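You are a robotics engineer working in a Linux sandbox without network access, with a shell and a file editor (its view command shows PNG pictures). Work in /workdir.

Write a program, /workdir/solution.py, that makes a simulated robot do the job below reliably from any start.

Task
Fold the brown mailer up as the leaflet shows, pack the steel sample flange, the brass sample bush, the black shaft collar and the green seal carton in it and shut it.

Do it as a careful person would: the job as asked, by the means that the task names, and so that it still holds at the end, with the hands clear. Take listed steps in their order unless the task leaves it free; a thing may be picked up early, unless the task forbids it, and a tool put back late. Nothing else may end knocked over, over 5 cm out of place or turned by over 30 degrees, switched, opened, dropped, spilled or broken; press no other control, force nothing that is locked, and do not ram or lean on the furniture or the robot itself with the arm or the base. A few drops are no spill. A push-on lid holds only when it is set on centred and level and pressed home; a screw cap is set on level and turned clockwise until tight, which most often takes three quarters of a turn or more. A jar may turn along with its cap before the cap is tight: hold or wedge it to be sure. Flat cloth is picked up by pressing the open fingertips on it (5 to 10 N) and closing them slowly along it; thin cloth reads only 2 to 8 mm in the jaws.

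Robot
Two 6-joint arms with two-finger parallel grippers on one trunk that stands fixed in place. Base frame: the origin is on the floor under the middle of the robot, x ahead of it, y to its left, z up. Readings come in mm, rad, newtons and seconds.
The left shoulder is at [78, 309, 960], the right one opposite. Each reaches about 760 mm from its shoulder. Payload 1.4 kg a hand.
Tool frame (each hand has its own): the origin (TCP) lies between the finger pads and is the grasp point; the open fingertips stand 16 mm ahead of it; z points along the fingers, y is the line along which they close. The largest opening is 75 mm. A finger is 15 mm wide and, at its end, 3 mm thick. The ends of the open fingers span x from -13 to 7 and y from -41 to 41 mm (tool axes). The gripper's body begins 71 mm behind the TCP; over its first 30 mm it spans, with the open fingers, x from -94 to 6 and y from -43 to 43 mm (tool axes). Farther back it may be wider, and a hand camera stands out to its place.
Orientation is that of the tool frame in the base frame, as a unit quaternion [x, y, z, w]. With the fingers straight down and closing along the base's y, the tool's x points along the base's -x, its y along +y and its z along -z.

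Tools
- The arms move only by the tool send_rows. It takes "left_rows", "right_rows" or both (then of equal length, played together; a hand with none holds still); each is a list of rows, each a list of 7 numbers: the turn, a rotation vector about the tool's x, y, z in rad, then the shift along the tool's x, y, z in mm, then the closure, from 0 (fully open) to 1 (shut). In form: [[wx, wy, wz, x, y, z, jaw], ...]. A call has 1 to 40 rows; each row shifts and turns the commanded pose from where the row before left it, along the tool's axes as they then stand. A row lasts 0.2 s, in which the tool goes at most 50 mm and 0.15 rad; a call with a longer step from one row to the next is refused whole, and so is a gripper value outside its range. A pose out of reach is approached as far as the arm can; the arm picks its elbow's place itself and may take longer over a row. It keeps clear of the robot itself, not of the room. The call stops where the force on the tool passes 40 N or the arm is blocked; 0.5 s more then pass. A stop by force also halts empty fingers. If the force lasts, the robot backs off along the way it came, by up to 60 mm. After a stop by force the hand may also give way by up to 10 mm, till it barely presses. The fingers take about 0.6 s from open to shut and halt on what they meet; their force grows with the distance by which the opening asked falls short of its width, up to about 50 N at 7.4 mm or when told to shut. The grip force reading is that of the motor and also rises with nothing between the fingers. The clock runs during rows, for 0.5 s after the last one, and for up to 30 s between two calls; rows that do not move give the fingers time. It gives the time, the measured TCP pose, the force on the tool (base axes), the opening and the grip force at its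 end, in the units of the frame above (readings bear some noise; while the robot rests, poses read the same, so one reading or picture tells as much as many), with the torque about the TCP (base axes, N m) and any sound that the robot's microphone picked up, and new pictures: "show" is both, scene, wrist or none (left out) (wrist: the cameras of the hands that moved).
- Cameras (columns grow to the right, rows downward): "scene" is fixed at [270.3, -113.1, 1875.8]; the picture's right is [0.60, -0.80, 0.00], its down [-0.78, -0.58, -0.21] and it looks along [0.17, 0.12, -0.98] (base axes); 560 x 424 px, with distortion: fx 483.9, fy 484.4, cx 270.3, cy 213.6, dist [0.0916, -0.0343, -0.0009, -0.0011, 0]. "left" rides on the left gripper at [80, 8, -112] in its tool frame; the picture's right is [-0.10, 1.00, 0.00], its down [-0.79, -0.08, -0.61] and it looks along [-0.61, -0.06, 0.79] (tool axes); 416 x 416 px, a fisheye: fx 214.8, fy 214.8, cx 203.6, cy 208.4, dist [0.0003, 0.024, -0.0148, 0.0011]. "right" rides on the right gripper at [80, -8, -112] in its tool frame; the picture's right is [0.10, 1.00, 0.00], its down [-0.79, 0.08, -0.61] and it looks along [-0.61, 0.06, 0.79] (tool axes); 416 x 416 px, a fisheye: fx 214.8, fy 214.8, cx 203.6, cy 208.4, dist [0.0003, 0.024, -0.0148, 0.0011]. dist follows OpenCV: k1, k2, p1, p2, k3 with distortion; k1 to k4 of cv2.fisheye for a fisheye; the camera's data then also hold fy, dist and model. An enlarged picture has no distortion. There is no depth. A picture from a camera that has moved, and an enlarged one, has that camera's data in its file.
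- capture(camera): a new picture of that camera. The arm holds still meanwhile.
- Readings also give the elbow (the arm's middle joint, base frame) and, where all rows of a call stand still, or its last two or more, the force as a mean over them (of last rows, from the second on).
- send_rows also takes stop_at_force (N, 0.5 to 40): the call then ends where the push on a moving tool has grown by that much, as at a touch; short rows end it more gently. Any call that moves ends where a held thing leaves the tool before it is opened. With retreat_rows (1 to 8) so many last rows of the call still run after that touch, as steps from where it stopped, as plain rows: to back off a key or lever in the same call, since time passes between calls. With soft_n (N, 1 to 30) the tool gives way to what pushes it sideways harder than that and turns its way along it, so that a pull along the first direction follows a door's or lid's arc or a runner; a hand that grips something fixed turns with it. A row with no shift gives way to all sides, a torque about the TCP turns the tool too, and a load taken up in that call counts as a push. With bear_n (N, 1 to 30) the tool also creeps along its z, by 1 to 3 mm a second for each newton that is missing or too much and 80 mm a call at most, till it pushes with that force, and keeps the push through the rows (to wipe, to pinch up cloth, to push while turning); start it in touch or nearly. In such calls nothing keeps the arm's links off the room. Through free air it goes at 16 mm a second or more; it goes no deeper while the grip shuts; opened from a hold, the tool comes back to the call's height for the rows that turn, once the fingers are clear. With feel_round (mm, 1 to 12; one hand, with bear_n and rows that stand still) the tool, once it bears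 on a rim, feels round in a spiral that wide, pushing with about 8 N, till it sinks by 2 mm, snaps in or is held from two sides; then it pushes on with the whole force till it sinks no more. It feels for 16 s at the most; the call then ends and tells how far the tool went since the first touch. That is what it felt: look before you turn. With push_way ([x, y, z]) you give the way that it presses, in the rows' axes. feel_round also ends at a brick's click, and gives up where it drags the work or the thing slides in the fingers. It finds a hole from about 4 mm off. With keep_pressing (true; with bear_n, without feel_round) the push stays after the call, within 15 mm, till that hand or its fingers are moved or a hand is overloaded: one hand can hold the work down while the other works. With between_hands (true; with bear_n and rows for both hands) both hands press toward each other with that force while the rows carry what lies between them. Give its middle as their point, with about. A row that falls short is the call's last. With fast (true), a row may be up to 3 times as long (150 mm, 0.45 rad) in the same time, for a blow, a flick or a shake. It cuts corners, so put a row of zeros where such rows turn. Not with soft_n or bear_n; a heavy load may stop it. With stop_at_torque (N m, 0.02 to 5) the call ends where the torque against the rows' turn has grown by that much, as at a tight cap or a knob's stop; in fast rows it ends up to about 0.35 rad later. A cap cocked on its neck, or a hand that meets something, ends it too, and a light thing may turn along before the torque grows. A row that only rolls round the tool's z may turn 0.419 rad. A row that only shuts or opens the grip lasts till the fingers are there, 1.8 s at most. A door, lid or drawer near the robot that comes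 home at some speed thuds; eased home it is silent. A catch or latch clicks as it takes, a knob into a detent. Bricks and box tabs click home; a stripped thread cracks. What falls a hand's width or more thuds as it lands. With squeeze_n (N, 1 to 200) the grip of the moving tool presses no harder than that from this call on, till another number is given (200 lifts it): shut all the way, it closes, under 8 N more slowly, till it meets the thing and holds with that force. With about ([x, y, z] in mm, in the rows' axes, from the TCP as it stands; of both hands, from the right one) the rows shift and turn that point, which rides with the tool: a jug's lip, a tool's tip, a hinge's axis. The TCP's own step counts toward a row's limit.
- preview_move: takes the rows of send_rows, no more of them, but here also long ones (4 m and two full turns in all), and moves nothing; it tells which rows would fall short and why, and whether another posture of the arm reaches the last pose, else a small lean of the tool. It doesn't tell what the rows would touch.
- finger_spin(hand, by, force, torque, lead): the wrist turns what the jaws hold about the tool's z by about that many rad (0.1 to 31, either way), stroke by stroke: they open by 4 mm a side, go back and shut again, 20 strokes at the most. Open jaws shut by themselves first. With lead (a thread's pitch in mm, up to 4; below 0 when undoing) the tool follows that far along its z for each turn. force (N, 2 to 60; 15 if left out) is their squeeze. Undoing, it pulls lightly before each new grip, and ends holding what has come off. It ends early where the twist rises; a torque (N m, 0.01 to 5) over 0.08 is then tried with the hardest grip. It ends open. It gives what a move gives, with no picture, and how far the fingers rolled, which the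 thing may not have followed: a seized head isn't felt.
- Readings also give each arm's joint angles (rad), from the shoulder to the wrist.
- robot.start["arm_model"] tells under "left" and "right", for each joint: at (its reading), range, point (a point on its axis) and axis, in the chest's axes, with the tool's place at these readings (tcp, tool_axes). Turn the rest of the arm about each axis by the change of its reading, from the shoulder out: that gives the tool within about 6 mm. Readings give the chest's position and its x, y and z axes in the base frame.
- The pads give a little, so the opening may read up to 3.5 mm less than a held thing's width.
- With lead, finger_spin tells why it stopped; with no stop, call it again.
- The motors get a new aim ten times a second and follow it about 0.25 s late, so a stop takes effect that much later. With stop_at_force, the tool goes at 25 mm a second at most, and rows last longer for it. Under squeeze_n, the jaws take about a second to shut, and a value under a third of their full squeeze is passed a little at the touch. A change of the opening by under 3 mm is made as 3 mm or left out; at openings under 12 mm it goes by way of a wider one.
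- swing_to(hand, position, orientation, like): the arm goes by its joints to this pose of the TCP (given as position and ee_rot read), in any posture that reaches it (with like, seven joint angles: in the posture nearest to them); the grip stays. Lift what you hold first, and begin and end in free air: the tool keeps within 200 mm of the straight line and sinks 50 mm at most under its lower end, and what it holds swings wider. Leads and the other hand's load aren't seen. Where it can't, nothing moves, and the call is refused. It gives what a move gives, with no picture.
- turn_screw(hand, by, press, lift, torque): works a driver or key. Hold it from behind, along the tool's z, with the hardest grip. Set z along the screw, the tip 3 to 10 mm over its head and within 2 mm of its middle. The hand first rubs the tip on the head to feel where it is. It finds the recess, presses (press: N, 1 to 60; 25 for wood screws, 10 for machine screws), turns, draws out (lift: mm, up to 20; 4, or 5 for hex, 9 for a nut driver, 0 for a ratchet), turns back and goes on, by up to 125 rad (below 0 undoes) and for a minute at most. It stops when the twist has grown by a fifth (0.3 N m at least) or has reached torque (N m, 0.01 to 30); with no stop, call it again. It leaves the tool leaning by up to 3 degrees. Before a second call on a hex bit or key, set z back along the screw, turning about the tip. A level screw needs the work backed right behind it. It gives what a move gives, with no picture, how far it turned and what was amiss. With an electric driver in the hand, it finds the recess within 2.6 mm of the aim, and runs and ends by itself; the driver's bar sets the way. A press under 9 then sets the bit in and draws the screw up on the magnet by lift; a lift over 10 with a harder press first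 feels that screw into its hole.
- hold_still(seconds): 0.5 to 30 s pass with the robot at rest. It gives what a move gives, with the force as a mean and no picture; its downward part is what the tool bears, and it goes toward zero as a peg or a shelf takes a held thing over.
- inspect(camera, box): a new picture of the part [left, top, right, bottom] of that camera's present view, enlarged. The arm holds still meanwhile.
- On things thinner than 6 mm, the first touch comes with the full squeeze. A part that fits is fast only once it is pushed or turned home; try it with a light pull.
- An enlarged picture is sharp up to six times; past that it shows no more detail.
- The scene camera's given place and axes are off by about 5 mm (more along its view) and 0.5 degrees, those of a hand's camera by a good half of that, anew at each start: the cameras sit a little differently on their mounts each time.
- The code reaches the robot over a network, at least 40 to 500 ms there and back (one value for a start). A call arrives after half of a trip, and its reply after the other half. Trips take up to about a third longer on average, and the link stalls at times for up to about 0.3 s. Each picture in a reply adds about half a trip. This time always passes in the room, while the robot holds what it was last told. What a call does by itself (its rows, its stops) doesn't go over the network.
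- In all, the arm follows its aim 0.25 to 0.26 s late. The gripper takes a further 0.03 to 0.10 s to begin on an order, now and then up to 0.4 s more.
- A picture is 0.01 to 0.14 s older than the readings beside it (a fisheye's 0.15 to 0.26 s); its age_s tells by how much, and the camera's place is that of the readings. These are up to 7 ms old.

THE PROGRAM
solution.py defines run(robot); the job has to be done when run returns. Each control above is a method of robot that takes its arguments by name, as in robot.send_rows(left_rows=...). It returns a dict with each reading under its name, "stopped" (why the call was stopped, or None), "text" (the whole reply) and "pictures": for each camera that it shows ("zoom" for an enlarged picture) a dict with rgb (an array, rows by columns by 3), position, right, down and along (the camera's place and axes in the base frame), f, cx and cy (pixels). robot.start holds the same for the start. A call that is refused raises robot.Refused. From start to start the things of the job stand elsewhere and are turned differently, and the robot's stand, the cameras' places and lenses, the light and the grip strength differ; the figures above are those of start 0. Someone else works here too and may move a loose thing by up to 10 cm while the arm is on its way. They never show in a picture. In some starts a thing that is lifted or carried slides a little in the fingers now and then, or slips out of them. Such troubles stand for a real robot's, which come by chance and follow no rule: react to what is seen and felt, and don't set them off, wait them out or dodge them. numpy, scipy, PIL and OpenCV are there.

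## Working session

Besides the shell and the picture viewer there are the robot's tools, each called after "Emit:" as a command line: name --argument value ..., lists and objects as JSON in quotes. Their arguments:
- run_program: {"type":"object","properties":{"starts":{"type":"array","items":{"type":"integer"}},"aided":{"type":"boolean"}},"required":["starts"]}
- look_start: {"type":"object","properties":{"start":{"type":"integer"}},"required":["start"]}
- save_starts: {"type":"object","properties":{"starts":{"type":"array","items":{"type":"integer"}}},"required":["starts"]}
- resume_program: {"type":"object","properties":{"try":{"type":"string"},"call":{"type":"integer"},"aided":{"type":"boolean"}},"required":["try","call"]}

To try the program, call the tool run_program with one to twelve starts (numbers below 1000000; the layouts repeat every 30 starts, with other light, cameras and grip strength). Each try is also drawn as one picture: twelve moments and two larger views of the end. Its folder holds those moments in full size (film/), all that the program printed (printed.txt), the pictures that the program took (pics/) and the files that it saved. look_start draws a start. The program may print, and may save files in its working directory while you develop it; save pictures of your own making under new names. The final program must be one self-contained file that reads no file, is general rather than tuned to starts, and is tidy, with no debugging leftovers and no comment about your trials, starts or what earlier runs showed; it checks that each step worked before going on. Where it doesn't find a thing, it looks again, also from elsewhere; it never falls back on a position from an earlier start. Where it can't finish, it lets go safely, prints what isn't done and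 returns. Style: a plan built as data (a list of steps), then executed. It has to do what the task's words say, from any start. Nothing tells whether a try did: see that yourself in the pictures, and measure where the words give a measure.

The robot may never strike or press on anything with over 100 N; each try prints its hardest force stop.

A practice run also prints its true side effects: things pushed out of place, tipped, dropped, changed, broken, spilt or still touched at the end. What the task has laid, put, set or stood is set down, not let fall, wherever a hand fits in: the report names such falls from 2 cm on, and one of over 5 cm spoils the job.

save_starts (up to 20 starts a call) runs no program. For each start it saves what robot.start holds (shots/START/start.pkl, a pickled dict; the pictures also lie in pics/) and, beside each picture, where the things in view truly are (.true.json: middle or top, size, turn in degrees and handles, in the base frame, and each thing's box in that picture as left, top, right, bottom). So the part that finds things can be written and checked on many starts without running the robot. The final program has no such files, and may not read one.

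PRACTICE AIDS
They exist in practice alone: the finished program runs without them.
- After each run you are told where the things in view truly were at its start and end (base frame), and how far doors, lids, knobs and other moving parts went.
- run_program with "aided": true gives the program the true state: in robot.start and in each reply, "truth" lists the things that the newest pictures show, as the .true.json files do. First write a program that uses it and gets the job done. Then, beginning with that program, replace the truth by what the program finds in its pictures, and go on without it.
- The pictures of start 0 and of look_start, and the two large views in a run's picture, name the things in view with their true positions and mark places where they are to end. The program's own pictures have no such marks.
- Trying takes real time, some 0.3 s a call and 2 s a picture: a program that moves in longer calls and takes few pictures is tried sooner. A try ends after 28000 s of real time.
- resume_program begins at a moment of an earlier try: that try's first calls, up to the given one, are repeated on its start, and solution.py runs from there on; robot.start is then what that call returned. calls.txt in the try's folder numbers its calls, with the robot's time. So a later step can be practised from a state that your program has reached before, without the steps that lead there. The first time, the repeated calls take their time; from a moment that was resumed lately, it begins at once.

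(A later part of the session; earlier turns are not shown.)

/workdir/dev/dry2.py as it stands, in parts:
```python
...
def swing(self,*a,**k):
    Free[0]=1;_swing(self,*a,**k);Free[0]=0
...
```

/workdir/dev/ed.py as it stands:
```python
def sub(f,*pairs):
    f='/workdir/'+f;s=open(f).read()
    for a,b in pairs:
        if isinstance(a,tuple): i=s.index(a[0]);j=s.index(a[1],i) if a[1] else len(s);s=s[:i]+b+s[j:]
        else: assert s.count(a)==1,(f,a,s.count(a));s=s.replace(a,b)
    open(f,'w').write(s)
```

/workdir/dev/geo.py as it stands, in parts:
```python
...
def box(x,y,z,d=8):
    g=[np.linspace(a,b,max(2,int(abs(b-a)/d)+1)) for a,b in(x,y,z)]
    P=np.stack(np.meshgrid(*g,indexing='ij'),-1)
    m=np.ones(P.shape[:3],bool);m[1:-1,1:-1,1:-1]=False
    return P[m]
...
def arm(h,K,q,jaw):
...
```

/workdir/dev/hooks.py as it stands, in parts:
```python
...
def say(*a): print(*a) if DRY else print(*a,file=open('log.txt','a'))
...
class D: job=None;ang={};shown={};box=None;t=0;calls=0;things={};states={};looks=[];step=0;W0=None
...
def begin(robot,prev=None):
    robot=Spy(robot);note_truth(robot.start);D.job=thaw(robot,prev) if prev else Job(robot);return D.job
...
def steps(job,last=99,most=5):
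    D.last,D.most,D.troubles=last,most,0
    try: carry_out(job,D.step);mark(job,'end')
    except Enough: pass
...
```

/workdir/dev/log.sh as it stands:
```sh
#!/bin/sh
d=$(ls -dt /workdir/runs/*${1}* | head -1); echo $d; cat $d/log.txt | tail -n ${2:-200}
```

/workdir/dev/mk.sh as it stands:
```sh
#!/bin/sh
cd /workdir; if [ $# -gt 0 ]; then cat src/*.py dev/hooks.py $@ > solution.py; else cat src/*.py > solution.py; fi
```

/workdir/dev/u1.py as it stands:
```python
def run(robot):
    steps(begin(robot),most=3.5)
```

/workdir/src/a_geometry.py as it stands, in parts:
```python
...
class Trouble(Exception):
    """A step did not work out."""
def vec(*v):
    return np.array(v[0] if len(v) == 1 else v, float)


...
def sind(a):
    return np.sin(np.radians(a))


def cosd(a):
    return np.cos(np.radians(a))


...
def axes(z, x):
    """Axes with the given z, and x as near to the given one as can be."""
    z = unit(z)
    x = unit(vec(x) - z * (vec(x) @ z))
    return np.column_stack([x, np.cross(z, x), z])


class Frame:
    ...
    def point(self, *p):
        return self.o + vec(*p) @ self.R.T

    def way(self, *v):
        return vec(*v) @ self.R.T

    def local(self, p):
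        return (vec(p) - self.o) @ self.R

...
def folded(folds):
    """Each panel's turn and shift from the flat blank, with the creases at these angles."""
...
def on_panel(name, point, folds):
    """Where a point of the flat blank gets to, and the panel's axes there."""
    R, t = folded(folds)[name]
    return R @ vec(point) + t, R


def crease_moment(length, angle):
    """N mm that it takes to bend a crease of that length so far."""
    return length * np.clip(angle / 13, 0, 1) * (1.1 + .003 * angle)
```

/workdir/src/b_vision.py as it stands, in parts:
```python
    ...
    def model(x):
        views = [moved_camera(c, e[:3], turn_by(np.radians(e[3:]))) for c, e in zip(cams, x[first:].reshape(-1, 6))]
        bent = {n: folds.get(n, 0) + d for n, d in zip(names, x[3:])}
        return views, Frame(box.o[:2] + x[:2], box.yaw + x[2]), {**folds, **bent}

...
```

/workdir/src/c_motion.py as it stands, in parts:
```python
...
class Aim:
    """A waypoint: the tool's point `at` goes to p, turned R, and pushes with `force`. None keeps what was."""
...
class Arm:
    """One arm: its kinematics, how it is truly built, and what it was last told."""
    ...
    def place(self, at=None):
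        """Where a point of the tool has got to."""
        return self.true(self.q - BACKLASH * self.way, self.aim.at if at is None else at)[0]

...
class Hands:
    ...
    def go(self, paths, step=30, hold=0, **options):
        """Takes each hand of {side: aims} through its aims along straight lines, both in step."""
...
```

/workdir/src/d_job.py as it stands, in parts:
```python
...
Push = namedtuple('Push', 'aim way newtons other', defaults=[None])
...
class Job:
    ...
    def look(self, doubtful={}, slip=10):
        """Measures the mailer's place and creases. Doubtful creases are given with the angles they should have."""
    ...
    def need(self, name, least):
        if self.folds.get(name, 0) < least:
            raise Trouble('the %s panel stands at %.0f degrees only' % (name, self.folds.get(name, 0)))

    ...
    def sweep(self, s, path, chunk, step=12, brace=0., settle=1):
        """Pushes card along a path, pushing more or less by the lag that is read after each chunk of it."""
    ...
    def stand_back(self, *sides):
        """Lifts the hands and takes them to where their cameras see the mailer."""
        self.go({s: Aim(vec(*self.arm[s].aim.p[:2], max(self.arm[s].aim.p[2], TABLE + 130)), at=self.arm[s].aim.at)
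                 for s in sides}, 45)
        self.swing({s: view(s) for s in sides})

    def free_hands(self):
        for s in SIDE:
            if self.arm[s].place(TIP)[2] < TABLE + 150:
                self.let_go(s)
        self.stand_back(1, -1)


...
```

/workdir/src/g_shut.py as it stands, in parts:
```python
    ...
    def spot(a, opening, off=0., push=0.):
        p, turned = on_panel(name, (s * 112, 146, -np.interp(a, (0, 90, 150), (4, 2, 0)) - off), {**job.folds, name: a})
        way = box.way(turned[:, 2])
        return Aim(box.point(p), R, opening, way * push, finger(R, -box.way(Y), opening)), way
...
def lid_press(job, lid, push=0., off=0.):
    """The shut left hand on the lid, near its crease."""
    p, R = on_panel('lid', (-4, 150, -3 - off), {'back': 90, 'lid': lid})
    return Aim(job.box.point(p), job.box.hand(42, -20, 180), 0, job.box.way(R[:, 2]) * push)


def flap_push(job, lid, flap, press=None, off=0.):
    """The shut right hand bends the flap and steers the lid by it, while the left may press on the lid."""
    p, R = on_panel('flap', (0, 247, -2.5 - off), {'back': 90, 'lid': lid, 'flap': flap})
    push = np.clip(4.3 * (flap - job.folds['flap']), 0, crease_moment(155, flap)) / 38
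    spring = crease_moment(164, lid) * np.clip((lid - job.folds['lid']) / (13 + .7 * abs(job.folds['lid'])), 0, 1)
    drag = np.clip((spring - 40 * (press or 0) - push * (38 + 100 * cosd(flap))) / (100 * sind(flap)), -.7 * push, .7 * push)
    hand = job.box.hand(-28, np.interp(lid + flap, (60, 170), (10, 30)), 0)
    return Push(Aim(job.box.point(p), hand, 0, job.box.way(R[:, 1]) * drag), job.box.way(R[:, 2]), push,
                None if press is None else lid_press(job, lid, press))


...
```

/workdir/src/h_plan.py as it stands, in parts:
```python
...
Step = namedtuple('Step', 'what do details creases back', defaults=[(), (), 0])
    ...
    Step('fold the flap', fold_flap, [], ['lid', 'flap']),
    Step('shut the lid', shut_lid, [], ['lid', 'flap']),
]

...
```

```bash
cd /workdir && python3 - <<'E'
import sys;sys.path.insert(0,'dev')
from ed import sub
sub('src/g_shut.py',(('def flap_push(job, lid, flap, press=None, off=0.):',None),'''def flap_spot(box, lid, flap, off=0.):
    """Where the right fingertip touches the flap, and the flap's axes."""
    p, R = on_panel('flap', (0, 246, -2.5 - off), {'back': 90, 'lid': lid, 'flap': flap})
    return box.point(p), box.R @ R


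def flap_push(job, rest, lid, flap, shift=0., bearing=False):
    """The shut right hand bends the flap and steers the lid by it. The left may bear against it on the lid."""
    p, R = flap_spot(job.box, lid, flap)
    press = np.interp(flap, (80, 100, 110), (1, 4, 6)) * bearing
    push = np.clip(4.3 * (flap - rest[1]), 0, crease_moment(155, flap)) / 37
    spring = crease_moment(164, lid) * np.clip((lid - rest[0]) / (13 + .7 * abs(rest[0])), -.3, 1)
    drag = (spring - 40 * press - push * (37 + 100 * cosd(flap))) / (100 * sind(flap))
    hand = job.box.hand(-28, np.interp(lid + flap, (60, 170), (10, 30)), 0)
    return Push(Aim(p + shift, hand, 0, R[:, 1] * np.clip(drag, -.7 * push, .7 * push)), R[:, 2], push,
                lid_press(job, lid, press) if bearing else None)


def steer_flap(job, rest, path, shift=0., bearing=False):
    """Takes lid and flap through these angles and sees where they get to. Gives the fingertip's offset from the model."""
    job.sweep(1, [flap_push(job, rest, *angles, shift, bearing) for angles in path], 2, 5, settle=0)
    job.look(dict(zip(('lid', 'flap'), path[-1])))
    job.need('flap', path[-1][1] - 16)
    shift = job.arm[1].place() - flap_spot(job.box, job.folds['lid'], job.folds['flap'])[0]
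    return np.clip(shift, (0, -8, -8), (0, 8, 8))


def bear_on_lid(job):
    lid = job.folds['lid']
    job.go({-1: lid_press(job, lid, off=22)}, 20)
    job.go({-1: lid_press(job, lid, off=2)}, 6)
    job.holds[-1] = 'lid'


def tuck_flap(job):
    """Bends the flap past square while the lid is high, and then lowers it in behind the front wall."""
    job.free_hands()
    job.look({'lid': job.folds['lid'], 'flap': job.folds['flap']})
    rest = job.folds['lid'], job.folds['flap']
    if rest[0] > 62 and rest[1] > 80:
        return
    path = [(max(lid, min(rest[0] + 6, 50)), flap) for lid, flap in (
        (7, 36), (9, 46), (12, 57), (14, 70), (16, 82), (19, 91), (24, 98), (31, 103), (38, 106), (44, 109), (48, 111),
        (50, 112)) if flap > rest[1] + 3]
    alone = max(1, sum(lid + flap < 135 for lid, flap in path))
    hand = flap_push(job, rest, *rest).aim.R
    job.swing({1: Aim(flap_spot(job.box, *rest, 35)[0] + job.box.way(120, 0, 10), hand, 0),
               -1: Aim(job.box.point(-150, 30, 150), job.box.hand(42, -10, 180), 0)})
    job.go({1: Aim(flap_spot(job.box, *rest, 35)[0])})
    job.go({1: Aim(flap_spot(job.box, *rest, 8)[0])}, 15)
    shift = steer_flap(job, rest, path[:alone])
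    bear_on_lid(job)
    shift = steer_flap(job, rest, path[alone:], shift, True)
    job.sweep(1, [flap_push(job, rest, *angles, shift, True) for angles in (
        (51, 114), (53, 114), (56, 114), (60, 113), (65, 110))], 1, 4, settle=0)
    p = job.arm[1].place()
    job.go({-1: lid_press(job, 70, 8), 1: [Aim(p), Aim(p + job.box.way(0, -12, 6))]}, 6)
    job.go({1: Aim(p + job.box.way(90, -20, 70), job.box.hand(-30, 10, 0))}, 15)
    job.look({'lid': 71, 'flap': 100})
    job.need('flap', 82)


def shut_lid(job):
    """Presses the lid home and sees that it stays."""
    if job.holds[-1] != 'lid':
        job.swing({-1: lid_press(job, job.folds['lid'], off=70)})
        bear_on_lid(job)
    job.go({-1: [lid_press(job, a, n) for a, n in ((77, 11), (84, 13), (91, 16))]}, 4, hold=10)
    job.go({-1: [Aim(job.arm[-1].place(), force=-Z * 2), lid_press(job, 88, off=40)]}, 8)
    job.holds[-1] = None
    job.stand_back(1, -1)
    job.look({'lid': 88, 'flap': 90})
    job.need('lid', 78)
'''))
sub('src/h_plan.py',("""    Step('shut the lid', shut_lid, [], ['lid', 'flap']),
""","""    Step('tuck the flap in', tuck_flap, [], ['lid', 'flap']),
    Step('shut the lid', shut_lid, [], ['lid', 'flap'], back=1),
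"""))
E
cat > dev/u2.py <<'E'
def run(robot):
    job=begin(robot,'063_start7')
    steps(job,most=1.5)
E
cat dev/dry2.py | head -80; sh dev/mk.sh dev/u2.py; python3 -c "import solution"
```

```text
# dry2.py script [start] [-v]: kinematic dry run of src + hooks + script; prints worst margins per step (or per call with -v)
import sys,json,glob,pickle
sys.path.insert(0,'/workdir/dev')
import geo
from scipy.spatial import cKDTree
DRY=True
for f in sorted(glob.glob('/workdir/src/*.py'))+['/workdir/dev/hooks.py']: exec(compile(open(f).read(),f,'exec'))
def seg(a,b,n=12): return a+np.linspace(0,1,n)[:,None]*(b-a)
RAD=np.r_[[60]*12,[47]*12,[47]*12]
def links(P): return np.vstack([seg(P[2],P[3]),seg(P[3],P[4]),seg(P[4],P[5])])
def guard(Pa,Pb): return (np.linalg.norm(links(Pa)[:,None]-links(Pb)[None],axis=2)-RAD[:,None]-RAD[None]).min()
_H={}
def cloud(h,jaw):
    k=(h,round(jaw*15))
    if k not in _H:
        H=geo.hand(h,k[1]/15);f=H['fing'];g=37.5*(1-k[1]/15);t=np.interp(-f[:,2],[-16,5,20,48],[3,7,12,24]);f[1::4,1]=-g-0*t[1::4];f[2::4,1]=g+t[2::4];f[3::4,1]=-g-t[3::4]
        _H[k]=np.vstack(list(H.values())+[geo.cyl((-44,0,-135),(-44,0,-200),38)])
    return _H[k]
_M=geo.cyl((0,0,-30),(0,0,93),30)
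def motor(a,q):
    p,R,P,W=a.nominal(q+np.radians(a.flaws[:6]));c5=p+R@vec(-44,0,-166);w=unit(P[4]-c5)
    return np.vstack([c5+_M@axes(w,P[3]-c5).T,geo.cyl(P[3]-W[3]*38,P[3]+W[3]*38,33,12)])+a.flaws[6:9]
def panel_gap(P,ang):
    o={}
    for n,(R,t) in folded(ang).items():
        Q=(P-t)@R;poly=PANELS[n].outline;lo,hi=poly.min(0),poly.max(0)
        Q=Q[(np.abs(Q[:,2])<30)&(Q[:,:2]>lo-25).all(1)&(Q[:,:2]<hi+25).all(1)]
        if not len(Q): continue
        e=np.roll(poly,-1,0)-poly;r=Q[:,None,:2]-poly[None]
        s=np.clip((r*e).sum(2)/(e*e).sum(1),0,1);d=np.linalg.norm(r-s[...,None]*e,axis=2).min(1)
        c=e[:,0]*r[...,1]-e[:,1]*r[...,0];ins=(c>=0).all(1)|(c<=0).all(1)
        o[n]=np.hypot(np.where(ins,0,d),Q[:,2]-1.5).min()-1.5
    return o
GAP=float(__import__('os').environ.get('GAP',8));V='-v' in sys.argv;LOW=[];worst={}
class Fake:
    Refused=KeyboardInterrupt
    def __init__(s,n):
        s.start=pickle.load(open(f'/workdir/shots/{n}/start.pkl','rb'));s.start['truth']=[x for c in ('left','right','scene') for x in json.load(open(f'/workdir/shots/{n}/pics/000_{c}.true.json'))['things']]
    def capture(s,camera): return s.start
def _dry_send(self,poses,hold,**kw):
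    m=dict(guard=999,hands=99,table=999,minx=999,maxx=0,joint=9,lean=0,motor=99);pg={};job=D.job
    for i in range(len(next(iter(poses.values())))):
        P={};C={}
        for s,a in self.arm.items():
            if s in poses:
                a.told=poses[s][i][:2];a.jaw=poses[s][i][2];a.q=a.track.pop(0);a.reading=a.nominal(a.q)[:2];a.opening=max(75*(1-a.jaw),getattr(a,'thick',2))
                m['joint']=min(m['joint'],np.minimum(a.q-a.range[:,0],a.range[:,1]-a.q).min());a.qc=a.qcs.pop(0)
            p,R,_=a.true(a.q);c=cloud(a.name,getattr(a,'jaw',0));mo=motor(a,a.q);C[s]=np.vstack([p+c@R.T,mo]);P[s]=a.nominal(getattr(a,'qc',a.q))[2]
            if s in poses:
                body=np.vstack([C[s][:len(c)][c[:,2]<2],mo]);m['table']=min(m['table'],body[:,2].min()-720);LOW.append(body[body[:,2]<748][::5,:2])
                m['minx']=min(m['minx'],(a.told[0]+c@a.told[1].T)[:,0].min(),P[s][3,0]-10);m['maxx']=max(m['maxx'],C[s][:,0].max())
                if job.box and job.folds.get('back',0)>45:
                    g=min(panel_gap(job.box.local(mo),job.folds).values(),default=99);m['motor']=min(m['motor'],g)
                if job.box and job.folds and (V or Free[0]):
                    for n,d in panel_gap(job.box.local(body),job.folds).items(): pg[a.name[0]+'.'+AB.get(n,n)]=min(pg.get(a.name[0]+'.'+AB.get(n,n),99),d)
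        m['guard']=min(m['guard'],guard(P[1],P[-1]));m['hands']=min(m['hands'],cKDTree(C[1][::3]).query(C[-1][::3],distance_upper_bound=99)[0].min())
    m['lean']=Lean[0];Lean[0]=0;self.heard+='click'
    bad=m['guard']<35 or m['hands']<12 or m['minx']<190 or m['joint']<float(__import__('os').environ.get('J',.12)) or m['lean']>1 or m['motor']<8 or m['maxx']>620 or (Free[0] and (m['table']<35 or min(pg.values(),default=99)<GAP))
    fr=[f for f in traceback.extract_stack() if '/src/' in f.filename and 'c_motion' not in f.filename or f.filename.endswith('script')]
    if V or bad: print('  %s%s %s'%('~' if Free[0] else '',''.join(SIDE[s][0] for s in poses),'/'.join('%s:%d'%(f.name,f.lineno) for f in fr[-2:])),'g%.0f h%.0f t%.0f x%.0f..%.0f j%.2f l%.0f m%.0f'%tuple(m.values()),' '.join('%s:%.0f'%x for x in pg.items() if x[1]<(GAP if Free[0] else 8)),'<<<' if bad and V else '')
Free=[0];Lean=[0]
_cmd=Arm.command
def command(self,q,aim):
    r=_cmd(self,q,aim);self.__dict__.setdefault('track',[]).append(q+BACKLASH*self.way)
    self.__dict__.setdefault('qcs',[]).append(q+self.true(q,aim.at)[2][:3].T@aim.force/1000/STIFFNESS)
    if not Free[0] or norm(self.true(q,aim.at)[0]-aim.p)<3: Lean[0]=max(Lean[0],np.degrees(norm(turn_of(self.true(q)[1]@aim.R.T))))
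    return r
Arm.command=command;Hands.send=_dry_send;Hands.wait=lambda s,t:0;Hands.picture=lambda s,h:{'gains':np.ones(3)}
_swing=Hands.swing
def swing(self,*a,**k):
    Free[0]=1;_swing(self,*a,**k);Free[0]=0
Hands.swing=swing
def _dlook(self,doubtful={},*a,**k): self.folds={**self.folds,**doubtful};return []
Job.look=_dlook
def search_blank(job,cams): job.box=job.box or Frame(D.box[:2],D.box[2])
def sight_of_blank(*a): return 0
Arm.learn=lambda s,x:np.zeros(9);Arm.corrected=lambda s,c:c
_drag=drag
def drag(job,middle,turn):
    _drag(job,middle,turn);yaw=job.box.yaw+.85*turn;job.box=Frame(middle-rot(Z,yaw)@(0,45,0),yaw)
```

```bash
cd /workdir && sed -n 80,140p dev/dry2.py; GAP=24 J=.3 timeout 500 python3 dev/dry2.py dev/u1.py 14 -v | awk '/fold the flap/{p=1} p' | cut -c1-220
```

```text
    _drag(job,middle,turn);yaw=job.box.yaw+.85*turn;job.box=Frame(middle-rot(Z,yaw)@(0,45,0),yaw)
def find_samples(cam):
    return {n:(D.job.samples.get(n) or Frame(x['centre'],x['yaw']),1) for n,x in D.things.items()}
_check=check_grip
def check_grip(job,name): job.holds[SLOTS[name].side]=name
if __name__=='__main__':
    exec(compile(open(sys.argv[1]).read(),'script','exec'))
    run(Fake(int(sys.argv[2]) if len(sys.argv)>2 and sys.argv[2]!='-v' else 14))
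== c3 t0 22 fold the flap
  l free_hands:85/let_go:72 g139 h86 t30 x265..426 j0.93 l0 m24 l.fw:-1 l.lt:6 l.li:6 
  l free_hands:85/let_go:73 g139 h90 t56 x287..427 j0.91 l0 m34  
  rl free_hands:86/stand_back:78 g147 h99 t126 x290..470 j0.64 l0 m99  
  ~rl free_hands:86/stand_back:80 g149 h99 t136 x286..472 j0.64 l0 m99 l.lw:14 <<<
  ~rl attempt:46/fold_flap:57 g185 h99 t191 x309..551 j0.57 l0 m99 r.fl:22 <<<
  r attempt:46/fold_flap:58 g219 h99 t182 x401..550 j0.63 l0 m99  
  r fold_flap:59/pinch:145 g219 h99 t182 x401..547 j0.80 l0 m99 r.fl:-1 
  r attempt:46/fold_flap:60 g217 h99 t131 x222..528 j0.25 l0 m99 r.fl:-1 <<<
  r attempt:46/fold_flap:61 g215 h99 t138 x226..450 j0.41 l0 m99 r.fl:7 
  r fold_flap:62/let_go:72 g215 h99 t167 x276..453 j0.74 l0 m99 r.fl:-1 
  r fold_flap:62/let_go:73 g231 h99 t183 x240..441 j0.66 l0 m99  
  r fold_flap:63/stand_back:78 g267 h99 t217 x240..419 j0.66 l0 m99  
  ~r fold_flap:63/stand_back:80 g230 h99 t186 x252..471 j0.64 l0 m99  
== c3 t0 23 tuck the flap in
  rl free_hands:86/stand_back:78 g230 h99 t190 x309..473 j0.58 l0 m99  
  ~rl free_hands:86/stand_back:80 g166 h99 t190 x313..474 j0.61 l0 m99  
  ~rl attempt:46/tuck_flap:120 g192 h99 t155 x344..548 j0.48 l0 m99  
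  r attempt:46/tuck_flap:122 g156 h88 t221 x382..520 j0.63 l0 m99  
  r attempt:46/tuck_flap:123 g156 h83 t205 x357..502 j0.70 l0 m99 r.fl:6 
  r steer_flap:94/sweep:60 g156 h83 t182 x310..486 j0.77 l0 m99 r.fl:-1 
  r steer_flap:94/sweep:60 g162 h83 t161 x283..436 j0.98 l0 m99  
  r steer_flap:94/sweep:60 g164 h86 t140 x262..409 j1.03 l0 m99  
  r steer_flap:94/sweep:60 g169 h95 t127 x251..394 j0.96 l0 m99  
  l tuck_flap:125/bear_on_lid:103 g78 h37 t112 x393..596 j0.47 l0 m99  
  l tuck_flap:125/bear_on_lid:104 g71 h28 t102 x402..592 j0.50 l0 m99 l.lid:5 l.fl:6 
  rl steer_flap:94/sweep:60 g61 h29 t97 x237..577 j0.59 l0 m99 r.fl:0 l.lid:-1 l.fl:1 
  rl steer_flap:94/sweep:60 g64 h31 t93 x231..568 j0.65 l0 m99 r.fl:3 l.lid:-1 l.fl:-0 
  rl tuck_flap:127/sweep:60 g67 h31 t91 x230..565 j0.67 l0 m99 r.fl:5 l.lid:5 
  rl tuck_flap:127/sweep:60 g68 h31 t88 x228..564 j0.67 l0 m99 r.fl:5 l.lid:4 
  rl tuck_flap:127/sweep:60 g68 h32 t83 x226..564 j0.68 l0 m99 r.fl:4 l.lid:1 
  rl tuck_flap:127/sweep:60 g70 h33 t77 x224..562 j0.69 l0 m99 r.fl:4 l.lid:-1 
  rl tuck_flap:127/sweep:60 g71 h34 t69 x222..560 j0.70 l0 m99 r.fl:4 l.lid:-1 
  lr attempt:46/tuck_flap:130 g76 h33 t69 x199..558 j0.72 l0 m99 r.fl:5 l.lid:-1 
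  r attempt:46/tuck_flap:131 g88 h39 t84 x209..392 j0.72 l0 m99  
== c3 t0 24 shut the lid
  l attempt:46/shut_lid:141 g139 h70 t67 x352..556 j0.74 l0 m99 l.lid:-1 
  l attempt:46/shut_lid:142 g139 h61 t67 x363..555 j0.66 l0 m99 l.lid:-1 
  rl shut_lid:144/stand_back:78 g137 h58 t135 x260..555 j0.58 l0 m99  
  ~rl shut_lid:144/stand_back:80 g131 h42 t138 x268..544 j0.59 l0 m99  
The mailer is folded, packed and shut.
== c3 t0 end
```

```bash
cd /workdir && python3 - <<'E'
import sys;sys.path.insert(0,'dev')
from ed import sub
sub('src/g_shut.py',("job.box.hand(42, -20, 180), 0, job.box.way(R[:, 2]) * push)","job.box.hand(42, np.interp(lid, (30, 50), (-28, -20)), 180), 0, job.box.way(R[:, 2]) * push)"))
E
GAP=24 J=.3 timeout 500 python3 dev/dry2.py dev/u1.py 14 -v | awk '/tuck the flap/{p=1} p' | grep -E "bear_on|sweep" | cut -c1-220; sh dev/mk.sh dev/u2.py
```

```text
  r steer_flap:94/sweep:60 g156 h83 t182 x310..486 j0.77 l0 m99 r.fl:-1 
  r steer_flap:94/sweep:60 g162 h83 t161 x283..436 j0.98 l0 m99  
  r steer_flap:94/sweep:60 g164 h86 t140 x262..409 j1.03 l0 m99  
  r steer_flap:94/sweep:60 g169 h95 t127 x251..394 j0.96 l0 m99  
  l tuck_flap:125/bear_on_lid:103 g75 h45 t111 x390..616 j0.15 l0 m99  <<<
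  l tuck_flap:125/bear_on_lid:104 g71 h38 t102 x409..612 j0.19 l0 m99 l.lid:6 <<<
  rl steer_flap:94/sweep:60 g63 h34 t96 x237..595 j0.36 l0 m99 r.fl:0 l.lid:-1 l.fl:2 
  rl steer_flap:94/sweep:60 g65 h31 t93 x231..572 j0.60 l0 m99 r.fl:3 l.lid:-1 l.fl:-0 
  rl tuck_flap:127/sweep:60 g67 h31 t91 x230..565 j0.67 l0 m99 r.fl:5 l.lid:5 
  rl tuck_flap:127/sweep:60 g68 h31 t88 x228..564 j0.67 l0 m99 r.fl:5 l.lid:4 
  rl tuck_flap:127/sweep:60 g68 h32 t83 x226..564 j0.68 l0 m99 r.fl:4 l.lid:1 
  rl tuck_flap:127/sweep:60 g70 h33 t77 x224..562 j0.69 l0 m99 r.fl:4 l.lid:-1 
  rl tuck_flap:127/sweep:60 g71 h34 t69 x222..560 j0.70 l0 m99 r.fl:4 l.lid:-1 
```

Emit:
resume_program --try "063_start7" --call 543 --aided true

```text
start 7: the program ran to its end; ended at 1134 s after 34 calls; force stops 0; side effects: none; picture: runs/065_start7/film.png
truly, at the start (base frame, mm): brown mailer middle [433.0, -92.0, 721.0], turned -81.0 degrees; steel sample flange middle [423.0, 196.0, 729.0], turned -154.0 degrees; brown mailer inside top [437.0, -92.0, 723.0], turned -81.0 degrees; brass sample bush middle [573.0, 195.0, 730.0], turned -97.0 degrees; black shaft collar middle [561.0, -293.0, 729.0], turned 113.0 degrees; green seal carton middle [363.0, -327.0, 729.0], turned 10.0 degrees; brown mailer left front ear middle [338.0, 7.0, 721.0], turned to -0.0 degrees (shut 90.0, open 0.0); brown mailer left inner wall middle [405.0, 92.0, 721.0], turned to -0.0 degrees (shut 90.0, open 0.0); brown mailer left wall top middle [410.0, 61.0, 721.0], turned to -0.0 degrees (shut 90.0, open 0.0); brown mailer left outer wall middle [414.0, 29.0, 721.0], turned to -0.0 degrees (shut 90.0, open 0.0); brown mailer front wall middle [354.0, -105.0, 721.0], turned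 to 0.0 degrees (shut 90.0, open 0.0); brown mailer left back ear middle [494.0, 31.0, 721.0], turned to 0.0 degrees (shut 90.0, open 0.0); brown mailer right front ear middle [372.0, -216.0, 721.0], turned to -0.0 degrees (shut 90.0, open 0.0); brown mailer right outer wall middle [451.0, -214.0, 721.0], turned to -0.0 degrees (shut 90.0, open 0.0); brown mailer right wall top middle [456.0, -246.0, 721.0], turned to -0.0 degrees (shut 90.0, open 0.0); brown mailer back wall middle [513.0, -80.0, 721.0], turned to -0.0 degrees (shut 90.0, open 0.0)
truly, at the end (base frame, mm): brown mailer right wall top middle [389.0, -87.0, 780.0], turned to 82.3 degrees (shut 90.0, open 0.0); brown mailer left wall top middle [400.0, 93.0, 780.0], turned to 79.7 degrees (shut 90.0, open 0.0); brown mailer left lid wing middle [400.0, 83.0, 756.0], turned to 93.6 degrees (shut 90.0, open 0.0); brown mailer right lid wing middle [391.0, -77.0, 756.0], turned to 94.2 degrees (shut 90.0, open 0.0); brown mailer right inner wall middle [390.0, -83.0, 752.0], turned to 96.9 degrees (shut 90.0, open 0.0); brown mailer left inner wall middle [400.0, 89.0, 753.0], turned to 99.5 degrees (shut 90.0, open 0.0); brown mailer right outer wall middle [389.0, -90.0, 751.0], turned to 89.6 degrees (shut 90.0, open 0.0); brown mailer left outer wall middle [400.0, 96.0, 751.0], turned to 89.6 degrees (shut 90.0, open 0.0); brown mailer lid middle [395.0, 3.0, 777.0], turned to 91.4 degrees (shut 90.0, open 0.0); brown mailer front wall middle [343.0, 6.0, 750.0], turned to 89.2 degrees (shut 90.0, open 0.0); brown mailer back wall middle [445.0, 0.0, 751.0], turned to 91.3 degrees (shut 90.0, open 0.0)
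truly, parts that move: brown mailer left front ear turns from 90 (shut) to 0 (open) degrees: -0 at the start, -0 to -0 on the way, -0 at the end; brown mailer left inner wall turns from 90 (shut) to 0 (open) degrees: -0 at the start, -0 to 99.6 on the way, 99.5 at the end; brown mailer left wall top turns from 90 (shut) to 0 (open) degrees: -0 at the start, -0 to 79.7 on the way, 79.7 at the end; brown mailer left outer wall turns from 90 (shut) to 0 (open) degrees: -0 at the start, -0 to 89.6 on the way, 89.6 at the end; brown mailer front wall turns from 90 (shut) to 0 (open) degrees: 0 at the start, 0 to 89.4 on the way, 89.2 at the end; brown mailer left back ear turns from 90 (shut) to 0 (open) degrees: 0 at the start, 0 to 0 on the way, 0 at the end; brown mailer right front ear turns from 90 (shut) to 0 (open) degrees: -0 at the start, -0 to 89.4 on the way, 89.4 at the end; brown mailer right outer wall turns from 90 (shut) to 0 (open) degrees: -0 at the start, -0 to 89.6 on the way, 89.6 at the end
The mailer is folded, packed and shut.
```

```bash
cd /workdir && sh dev/log.sh 065 150 | cut -c1-200
```

```text
/workdir/runs/065_start7
resumed at 1078.8 1079.5 step 23
== c543 t1080 23 tuck the flap in
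c544 lfe=89 li=100 lt=80 lo=90 fw=89 lbe=90 rfe=89 ro=90 rt=82 bw=89 ri=97 rbe=89 rw=94 lw=94 fl=39 @395,2,-93,0
   look c547 err -2,-1,-0.2 lid 0(1) fl 38(39)
c548 L -150,31,150 e-0,1,-0 F1,-2,-0
c551 lid=17 fl=44
c552 lid=21 fl=71
c553 R 4,-19,137 e4,3,4 F-1,-1,6 lid=27 fl=88
c554 R 3,-26,120 e3,2,-1 F2,-3,5 lid=37 fl=104
   look c556 err -1,-2,-0.5 lid 38(37) fl 104(104)
c557 L -4,46,110 e0,-2,2 F-2,-7,-1
c558 L -4,32,93 e0,0,-3 F0,3,-0
c559 R 3,-30,113 e-1,7,6 F-0,-3,4 L -3,25,90 e1,-1,-2 F1,6,3 lid=42
c560 R 3,-34,102 e-1,4,5 F1,-5,3 L -4,22,87 e0,-1,-2 F2,7,4 lid=49
   look c562 err 0,-1,-0.3 lid 49(49) fl 108(106)
c563 R 2,-33,98 e0,4,3 F-0,-5,2 L -5,21,86 e-1,-2,-2 F-1,5,4 fl=113
c564 R 2,-33,96 e0,5,4 F1,-5,3 L -4,20,86 e-0,-1,-2 F0,6,3
c565 R 1,-36,91 e-0,4,4 F1,-3,2 L -5,19,83 e-1,-1,-3 F0,4,3 lid=55
c566 R 2,-38,84 e-0,4,3 F2,-4,2 L -5,18,81 e-1,-1,-2 F0,5,3 lid=59
c567 R 2,-42,76 e-0,3,3 F0,-3,1 L -5,16,77 e-1,-1,-4 F1,6,4 lid=65 fl=109
c568 L -6,13,70 e-2,-2,-7 F1,5,4 R 3,-56,82 e1,-2,0 F-2,1,-2 lid=76 fl=101
c569 R 92,-61,148 e-0,1,2 F-1,0,-1
   look c571 err -2,-1,-0.2 lid 76(76) fl 103(100)
== c571 t1120 24 shut the lid
c572 L -8,12,59 e-4,1,-5 F-1,-0,18 lid=91 fl=88
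c573 L -4,12,103 e0,-0,-2 F0,1,-0
c574 R 93,-61,149 e-0,2,4 F-1,1,-0 L -5,13,130 e-1,0,-0 F0,1,-1
   look c577 err -1,-1,-0.1 lid 86(91) fl 86(88)
== c577 t1133 end
```

```bash
cd /workdir && cat > dev/u2.py <<'E'
ERR=(0,-7,0)
def run(robot):
    job=begin(robot,'063_start7');spot,press,steer=flap_spot,lid_press,steer_flap
    def spot2(box,*a,**k):
        p,R=spot(box,*a,**k);return p+box.way(*ERR),R
    def press2(job,*a,**k):
        aim=press(job,*a,**k);aim.p=aim.p+job.box.way(*ERR);return aim
    def steer2(job,rest,path,shift=0.,bearing=False):
        s=steer(job,rest,path,shift,bearing);say('shift',s)
        if bearing and D.troubles<1:
            p=job.arm[1].place();job.go({1:[Aim(p),Aim(p+job.box.way(0,-45,25)),Aim(p+job.box.way(80,-45,55))],-1:lid_press(job,50,5)},10)
            job.go({-1:lid_press(job,74,8)},5,hold=3)
            raise Trouble('forced')
        return s
    globals().update(flap_spot=spot2,lid_press=press2,steer_flap=steer2)
    steps(job,most=2.5)
E
sed -i 's/return np.clip(shift, (0, -8, -8), (0, 8, 8))/return np.clip(shift, -10, 10)/' src/g_shut.py; sh dev/mk.sh dev/u2.py
```

```text
(no output)
```

Emit:
resume_program --try "063_start7" --call 543 --aided true

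```text
start 7: the program ran to its end; ended at 1179 s after 62 calls; force stops 0; side effects: none; picture: runs/066_start7/film.png
truly, at the start (base frame, mm): brown mailer middle [433.0, -92.0, 721.0], turned -81.0 degrees; steel sample flange middle [423.0, 196.0, 729.0], turned -154.0 degrees; brown mailer inside top [437.0, -92.0, 723.0], turned -81.0 degrees; brass sample bush middle [573.0, 195.0, 730.0], turned -97.0 degrees; black shaft collar middle [561.0, -293.0, 729.0], turned 113.0 degrees; green seal carton middle [363.0, -327.0, 729.0], turned 10.0 degrees; brown mailer left front ear middle [338.0, 7.0, 721.0], turned to -0.0 degrees (shut 90.0, open 0.0); brown mailer left inner wall middle [405.0, 92.0, 721.0], turned to -0.0 degrees (shut 90.0, open 0.0); brown mailer left wall top middle [410.0, 61.0, 721.0], turned to -0.0 degrees (shut 90.0, open 0.0); brown mailer left outer wall middle [414.0, 29.0, 721.0], turned to -0.0 degrees (shut 90.0, open 0.0); brown mailer front wall middle [354.0, -105.0, 721.0], turned to 0.0 degrees (shut 90.0, open 0.0); brown mailer left back ear middle [494.0, 31.0, 721.0], turned to 0.0 degrees (shut 90.0, open 0.0); brown mailer right front ear middle [372.0, -216.0, 721.0], turned to -0.0 degrees (shut 90.0, open 0.0); brown mailer right outer wall middle [451.0, -214.0, 721.0], turned to -0.0 degrees (shut 90.0, open 0.0); brown mailer right wall top middle [456.0, -246.0, 721.0], turned to -0.0 degrees (shut 90.0, open 0.0); brown mailer back wall middle [513.0, -80.0, 721.0], turned to -0.0 degrees (shut 90.0, open 0.0)
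truly, at the end (base frame, mm): brown mailer right wall top middle [412.0, -90.0, 780.0], turned to 82.4 degrees (shut 90.0, open 0.0); brown mailer left wall top middle [406.0, 91.0, 780.0], turned to 79.7 degrees (shut 90.0, open 0.0); brown mailer right lid wing middle [413.0, -80.0, 756.0], turned to 94.1 degrees (shut 90.0, open 0.0); brown mailer left lid wing middle [407.0, 81.0, 756.0], turned to 93.6 degrees (shut 90.0, open 0.0); brown mailer right inner wall middle [412.0, -86.0, 752.0], turned to 96.9 degrees (shut 90.0, open 0.0); brown mailer right outer wall middle [412.0, -93.0, 751.0], turned to 89.6 degrees (shut 90.0, open 0.0); brown mailer left inner wall middle [406.0, 87.0, 753.0], turned to 99.4 degrees (shut 90.0, open 0.0); brown mailer left outer wall middle [406.0, 94.0, 751.0], turned to 89.6 degrees (shut 90.0, open 0.0); brown mailer lid middle [409.0, 1.0, 777.0], turned to 91.4 degrees (shut 90.0, open 0.0); brown mailer front wall middle [357.0, -1.0, 750.0], turned to 89.2 degrees (shut 90.0, open 0.0); brown mailer back wall middle [460.0, 2.0, 751.0], turned to 91.3 degrees (shut 90.0, open 0.0)
truly, parts that move: brown mailer left front ear turns from 90 (shut) to 0 (open) degrees: -0 at the start, -0 to -0 on the way, -0 at the end; brown mailer left inner wall turns from 90 (shut) to 0 (open) degrees: -0 at the start, -0 to 99.6 on the way, 99.4 at the end; brown mailer left wall top turns from 90 (shut) to 0 (open) degrees: -0 at the start, -0 to 79.7 on the way, 79.7 at the end; brown mailer left outer wall turns from 90 (shut) to 0 (open) degrees: -0 at the start, -0 to 89.6 on the way, 89.6 at the end; brown mailer front wall turns from 90 (shut) to 0 (open) degrees: 0 at the start, 0 to 89.8 on the way, 89.2 at the end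; brown mailer left back ear turns from 90 (shut) to 0 (open) degrees: 0 at the start, 0 to 0 on the way, 0 at the end; brown mailer right front ear turns from 90 (shut) to 0 (open) degrees: -0 at the start, -0 to 89.5 on the way, 89.4 at the end; brown mailer right outer wall turns from 90 (shut) to 0 (open) degrees: -0 at the start, -0 to 89.6 on the way, 89.6 at the end
Could not tuck the flap in: forced.
The mailer is folded, packed and shut.
```

```bash
cd /workdir && sh dev/log.sh 066 150 | cut -c1-200
```

```text
/workdir/runs/066_start7
resumed at 1078.8 1079.5 step 23
== c543 t1080 23 tuck the flap in
c544 lfe=89 li=100 lt=80 lo=90 fw=89 lbe=90 rfe=89 ro=90 rt=82 bw=89 ri=97 rbe=89 rw=94 lw=94 fl=39 @395,2,-93,0
   look c547 err -2,-1,-0.2 lid 0(1) fl 39(39)
c551 lid=17 fl=47
c552 lid=22 fl=72
c553 R 2,-26,135 e2,3,2 F-0,-0,4 lid=27 fl=86
c554 R 3,-31,120 e3,4,-1 F-1,-2,5 lid=34 fl=97
   look c556 err -1,-2,-0.4 lid 34(35) fl 98(97)
shift [10.  -3.2 -0.1]
c557 L -4,43,108 e0,-1,1 F-2,-6,-1
c558 L -3,30,96 e1,3,-1 F0,5,0
c559 R 3,-28,101 e0,5,2 F-1,-4,3 L -4,23,90 e-0,3,-1 F2,8,3 lid=44 fl=118
c560 R 2,-32,92 e-1,4,3 F-1,-3,1 L -4,20,88 e-0,4,-1 F0,7,4 lid=51
   look c562 err 0,-1,-0.4 lid 50(51) fl 115(118)
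shift [10.  -1.   2.6]
c563 R 80,-77,149 e-0,1,2 F-2,1,-0 L -6,17,85 e-2,1,-4 F-2,0,3 lid=54 fl=68
c564 L -6,9,66 e-2,2,-9 F1,5,6 lid=83 fl=62
TROUBLE Trouble('forced')
== c564 t1116 23 stand clear
c567 L -4,10,72 e2,0,6 F0,-3,3 op22 lid=79 @400,0,-93,0
c568 L -55,27,128 e-1,-2,-2 F-0,-1,-1 op22 lid=49
c569 L -56,28,129 e-1,-1,-1 F0,-1,-1 op22
   look c572 err 0,-2,-0.2 lid 49(49) fl 64(62)
== c572 t1126 23 tuck the flap in
   look c576 err 0,-2,-0.2 lid 49(49) fl 64(62)
c577 L -151,30,147 e-1,-0,-3 F0,-2,-1
c578 R 0,-81,146 e0,-2,-1 F2,-0,0
c579 R 0,-69,121 e0,-0,-1 F0,-1,1
c580 R 1,-57,102 e1,4,1 F-0,-1,1 fl=76
   look c582 err -1,-2,-0.5 lid 50(49) fl 76(76)
shift [ 6.5 -2.7 -3.4]
c583 L -3,30,106 e1,-1,-0 F-2,-3,0
c584 L -2,19,93 e2,2,2 F1,3,0
c585 R 4,-42,91 e2,5,1 F1,-2,1 L -3,15,89 e1,-1,-0 F0,5,3 lid=54 fl=100
c586 R 2,-38,91 e-0,5,4 F2,-4,2 L -4,13,86 e0,-4,-3 F-0,5,2 lid=59 fl=107
c587 R 2,-38,90 e-1,2,3 F1,-4,2 L -4,11,85 e-0,-5,-4 F0,3,2
c588 R 1,-37,88 e-1,2,2 F1,-4,1 L -5,11,85 e-1,-6,-4 F-0,3,2 lid=62 @402,1,-92,0
   look c590 err -0,-0,-0.4 lid 61(62) fl 106(106)
shift [10.   0.2 10. ]
c591 R 1,-32,96 e2,2,-1 F1,-6,-1 L -3,11,87 e1,-5,-2 F0,3,3 @408,0,-88,0
c592 R 2,-31,96 e3,4,2 F2,-5,2 L -5,13,87 e-1,-2,-1 F0,5,4 fl=104
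c593 R 3,-33,92 e3,4,3 F1,-5,1 L -5,11,85 e-1,-2,-1 F0,5,4
c594 R 3,-35,85 e3,4,2 F-0,-3,2 L -6,10,81 e-2,-1,-3 F1,4,3 lid=68
c595 R 1,-36,81 e2,6,6 F2,-2,0 L -5,9,79 e-1,-1,-1 F-0,6,4 lid=71
c596 L -6,5,72 e-2,-3,-6 F2,2,2 R 4,-51,85 e2,-3,-2 F-2,2,-1 lid=78 fl=99
   look c599 err -2,0,0.1 lid 78(78) fl 102(99)
== c599 t1165 24 shut the lid
c600 L -10,-2,58 e-6,-6,-5 F-0,1,18 lid=91 fl=88
c601 L -5,4,104 e-1,-2,-1 F-0,-2,-1
c602 L -4,5,129 e-0,-1,-1 F-1,0,-1
   look c605 err -1,-1,0.0 lid 85(91) fl 87(88)
== c605 t1178 end
```

```bash
cd /workdir && python3 - <<'E'
import sys;sys.path.insert(0,'dev')
from ed import sub
sub('src/g_shut.py',(('def flap_spot(','def bear_on_lid'),'''def flap_push(job, rest, touch, lid, flap, bearing=False):
    """The shut right hand bends the flap and steers the lid by it. The left may bear against it on the lid."""
    p, R = on_panel('flap', touch, {'back': 90, 'lid': lid, 'flap': flap})
    lever, R = touch[1] - 209, job.box.R @ R
    press = np.interp(flap, (80, 100, 110), (1, 4, 6)) * np.interp(rest[0], (10, 45), (1, .5)) * bearing
    push = np.clip(4.3 * (flap - rest[1]), 0, crease_moment(145, flap)) / lever
    spring = crease_moment(164, lid) * np.clip((lid - rest[0]) / (13 + .7 * abs(rest[0])), -.3, 1)
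    drag = (spring - 40 * press - push * (lever + 100 * cosd(flap))) / (100 * sind(flap))
    hand = job.box.hand(-28, np.interp(lid + flap, (60, 170), (10, 30)), 0)
    return Push(Aim(job.box.point(p), hand, 0, R[:, 1] * np.clip(drag, -.7 * push, .7 * push)), R[:, 2], push,
                lid_press(job, lid, press) if bearing else None)


def steer_flap(job, rest, touch, path, bearing=False):
    """Takes lid and flap through these angles, sees where they get to, and so at which point the flap is truly touched."""
    pushes = [flap_push(job, rest, touch, *angles, bearing) for angles in path]
    job.sweep(1, pushes, 2, 5, settle=0)
    job.look(dict(zip(('lid', 'flap'), path[-1])))
    job.need('flap', path[-1][1] - 16)
    R, t = folded({**job.folds, 'back': 90})['flap']
    return np.clip((job.box.local(pushes[-1].aim.p) - t) @ R, (0, 230, -13), (0, 252, 8))


'''),
(("    hand = flap_push(job, rest, *rest).aim.R","    p = job.arm[1].place()\n    job.go({-1: lid_press(job, 70"),'''    touch = vec(0, 247, -2.5)
    far, near = [flap_push(job, rest, touch - Z * off, *rest).aim for off in (35, 8)]
    job.swing({1: Aim(far.p + job.box.way(120, 0, 10), far.R, 0),
               -1: Aim(job.box.point(-150, 30, 150), job.box.hand(42, -10, 180), 0)})
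    job.go({1: far})
    job.go({1: near}, 15)
    touch = steer_flap(job, rest, touch, path[:alone])
    bear_on_lid(job)
    touch = steer_flap(job, rest, touch, path[alone:], True)
    job.sweep(1, [flap_push(job, rest, touch, *angles, True) for angles in (
        (51, 114), (53, 115), (56, 115), (60, 114), (66, 110))], 1, 4, settle=0)
'''),
("(7, 36), (9, 46), (12, 57), (14, 70), (16, 82), (19, 91), (24, 98), (31, 103), (38, 106), (44, 109), (48, 111),\n        (50, 112))","(8, 36), (12, 45), (16, 56), (18, 70), (20, 82), (23, 91), (27, 98), (32, 102), (38, 105), (43, 108), (47, 110),\n        (49, 111))"),
("np.interp(lid, (30, 50), (-28, -20))","np.interp(lid, (30, 50), (-24, -20))"))
E
cat > dev/u2.py <<'E'
ERR=(0,6,5)
def run(robot):
    job=begin(robot,'063_start7');push,press,steer=flap_push,lid_press,steer_flap
    inner=Arm.command
    def command(self,q,aim):
        return inner(self,q,aim)
    for a in job.arm.values():
        e=job.box.way(*ERR);a.flaws[6:9]-=e;a.aim.p=a.aim.p-e
    pose=Arm.camera_pose
    def pose2(self,q,mount,flaws):
        p,R=pose(self,q,mount,flaws);return p+job.box.way(*ERR),R
    Arm.camera_pose=pose2
    def steer2(job,rest,touch,path,bearing=False):
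        s=steer(job,rest,touch,path,bearing);say('touch',s)
        if bearing and D.troubles<1:
            job.sweep(1, [flap_push(job, rest, s, *angles, True) for angles in ((51, 114), (52, 115))], 1, 4, settle=0)
            p=job.arm[1].place();job.go({1:[Aim(p),Aim(p+job.box.way(0,-45,25)),Aim(p+job.box.way(80,-45,55))],-1:lid_press(job,50,5)},10)
            job.go({-1:lid_press(job,66,6)},5,hold=3)
            raise Trouble('forced')
        return s
    globals().update(steer_flap=steer2)
    steps(job,most=2.5)
E
sh dev/mk.sh dev/u2.py; python3 -c "import solution"
```

```text
(no output)
```

Emit:
resume_program --try "063_start7" --call 543 --aided true

```text
start 7: the program ran to its end; ended at 1180 s after 63 calls; force stops 0; side effects: none; picture: runs/067_start7/film.png
truly, at the start (base frame, mm): brown mailer middle [433.0, -92.0, 721.0], turned -81.0 degrees; steel sample flange middle [423.0, 196.0, 729.0], turned -154.0 degrees; brown mailer inside top [437.0, -92.0, 723.0], turned -81.0 degrees; brass sample bush middle [573.0, 195.0, 730.0], turned -97.0 degrees; black shaft collar middle [561.0, -293.0, 729.0], turned 113.0 degrees; green seal carton middle [363.0, -327.0, 729.0], turned 10.0 degrees; brown mailer left front ear middle [338.0, 7.0, 721.0], turned to -0.0 degrees (shut 90.0, open 0.0); brown mailer left inner wall middle [405.0, 92.0, 721.0], turned to -0.0 degrees (shut 90.0, open 0.0); brown mailer left wall top middle [410.0, 61.0, 721.0], turned to -0.0 degrees (shut 90.0, open 0.0); brown mailer left outer wall middle [414.0, 29.0, 721.0], turned to -0.0 degrees (shut 90.0, open 0.0); brown mailer front wall middle [354.0, -105.0, 721.0], turned to 0.0 degrees (shut 90.0, open 0.0); brown mailer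 left back ear middle [494.0, 31.0, 721.0], turned to 0.0 degrees (shut 90.0, open 0.0); brown mailer right front ear middle [372.0, -216.0, 721.0], turned to -0.0 degrees (shut 90.0, open 0.0); brown mailer right outer wall middle [451.0, -214.0, 721.0], turned to -0.0 degrees (shut 90.0, open 0.0); brown mailer right wall top middle [456.0, -246.0, 721.0], turned to -0.0 degrees (shut 90.0, open 0.0); brown mailer back wall middle [513.0, -80.0, 721.0], turned to -0.0 degrees (shut 90.0, open 0.0)
truly, at the end (base frame, mm): brown mailer right wall top middle [385.0, -87.0, 780.0], turned to 82.4 degrees (shut 90.0, open 0.0); brown mailer left wall top middle [392.0, 93.0, 780.0], turned to 79.7 degrees (shut 90.0, open 0.0); brown mailer right lid wing middle [386.0, -77.0, 756.0], turned to 94.1 degrees (shut 90.0, open 0.0); brown mailer left lid wing middle [393.0, 84.0, 756.0], turned to 93.6 degrees (shut 90.0, open 0.0); brown mailer right inner wall middle [385.0, -83.0, 752.0], turned to 96.9 degrees (shut 90.0, open 0.0); brown mailer right outer wall middle [384.0, -90.0, 751.0], turned to 89.6 degrees (shut 90.0, open 0.0); brown mailer left inner wall middle [392.0, 89.0, 753.0], turned to 99.4 degrees (shut 90.0, open 0.0); brown mailer left outer wall middle [392.0, 96.0, 751.0], turned to 89.6 degrees (shut 90.0, open 0.0); brown mailer lid middle [389.0, 3.0, 777.0], turned to 91.4 degrees (shut 90.0, open 0.0); brown mailer front wall middle [337.0, 5.0, 750.0], turned to 89.1 degrees (shut 90.0, open 0.0); brown mailer back wall middle [439.0, 1.0, 751.0], turned to 91.3 degrees (shut 90.0, open 0.0)
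truly, parts that move: brown mailer left front ear turns from 90 (shut) to 0 (open) degrees: -0 at the start, -0 to -0 on the way, -0 at the end; brown mailer left inner wall turns from 90 (shut) to 0 (open) degrees: -0 at the start, -0 to 99.6 on the way, 99.4 at the end; brown mailer left wall top turns from 90 (shut) to 0 (open) degrees: -0 at the start, -0 to 79.7 on the way, 79.7 at the end; brown mailer left outer wall turns from 90 (shut) to 0 (open) degrees: -0 at the start, -0 to 89.6 on the way, 89.6 at the end; brown mailer front wall turns from 90 (shut) to 0 (open) degrees: 0 at the start, 0 to 89.5 on the way, 89.1 at the end; brown mailer left back ear turns from 90 (shut) to 0 (open) degrees: 0 at the start, 0 to 0 on the way, 0 at the end; brown mailer right front ear turns from 90 (shut) to 0 (open) degrees: -0 at the start, -0 to 89.4 on the way, 89.4 at the end; brown mailer right outer wall turns from 90 (shut) to 0 (open) degrees: -0 at the start, -0 to 89.6 on the way, 89.6 at the end
Could not tuck the flap in: forced.
The mailer is folded, packed and shut.
```

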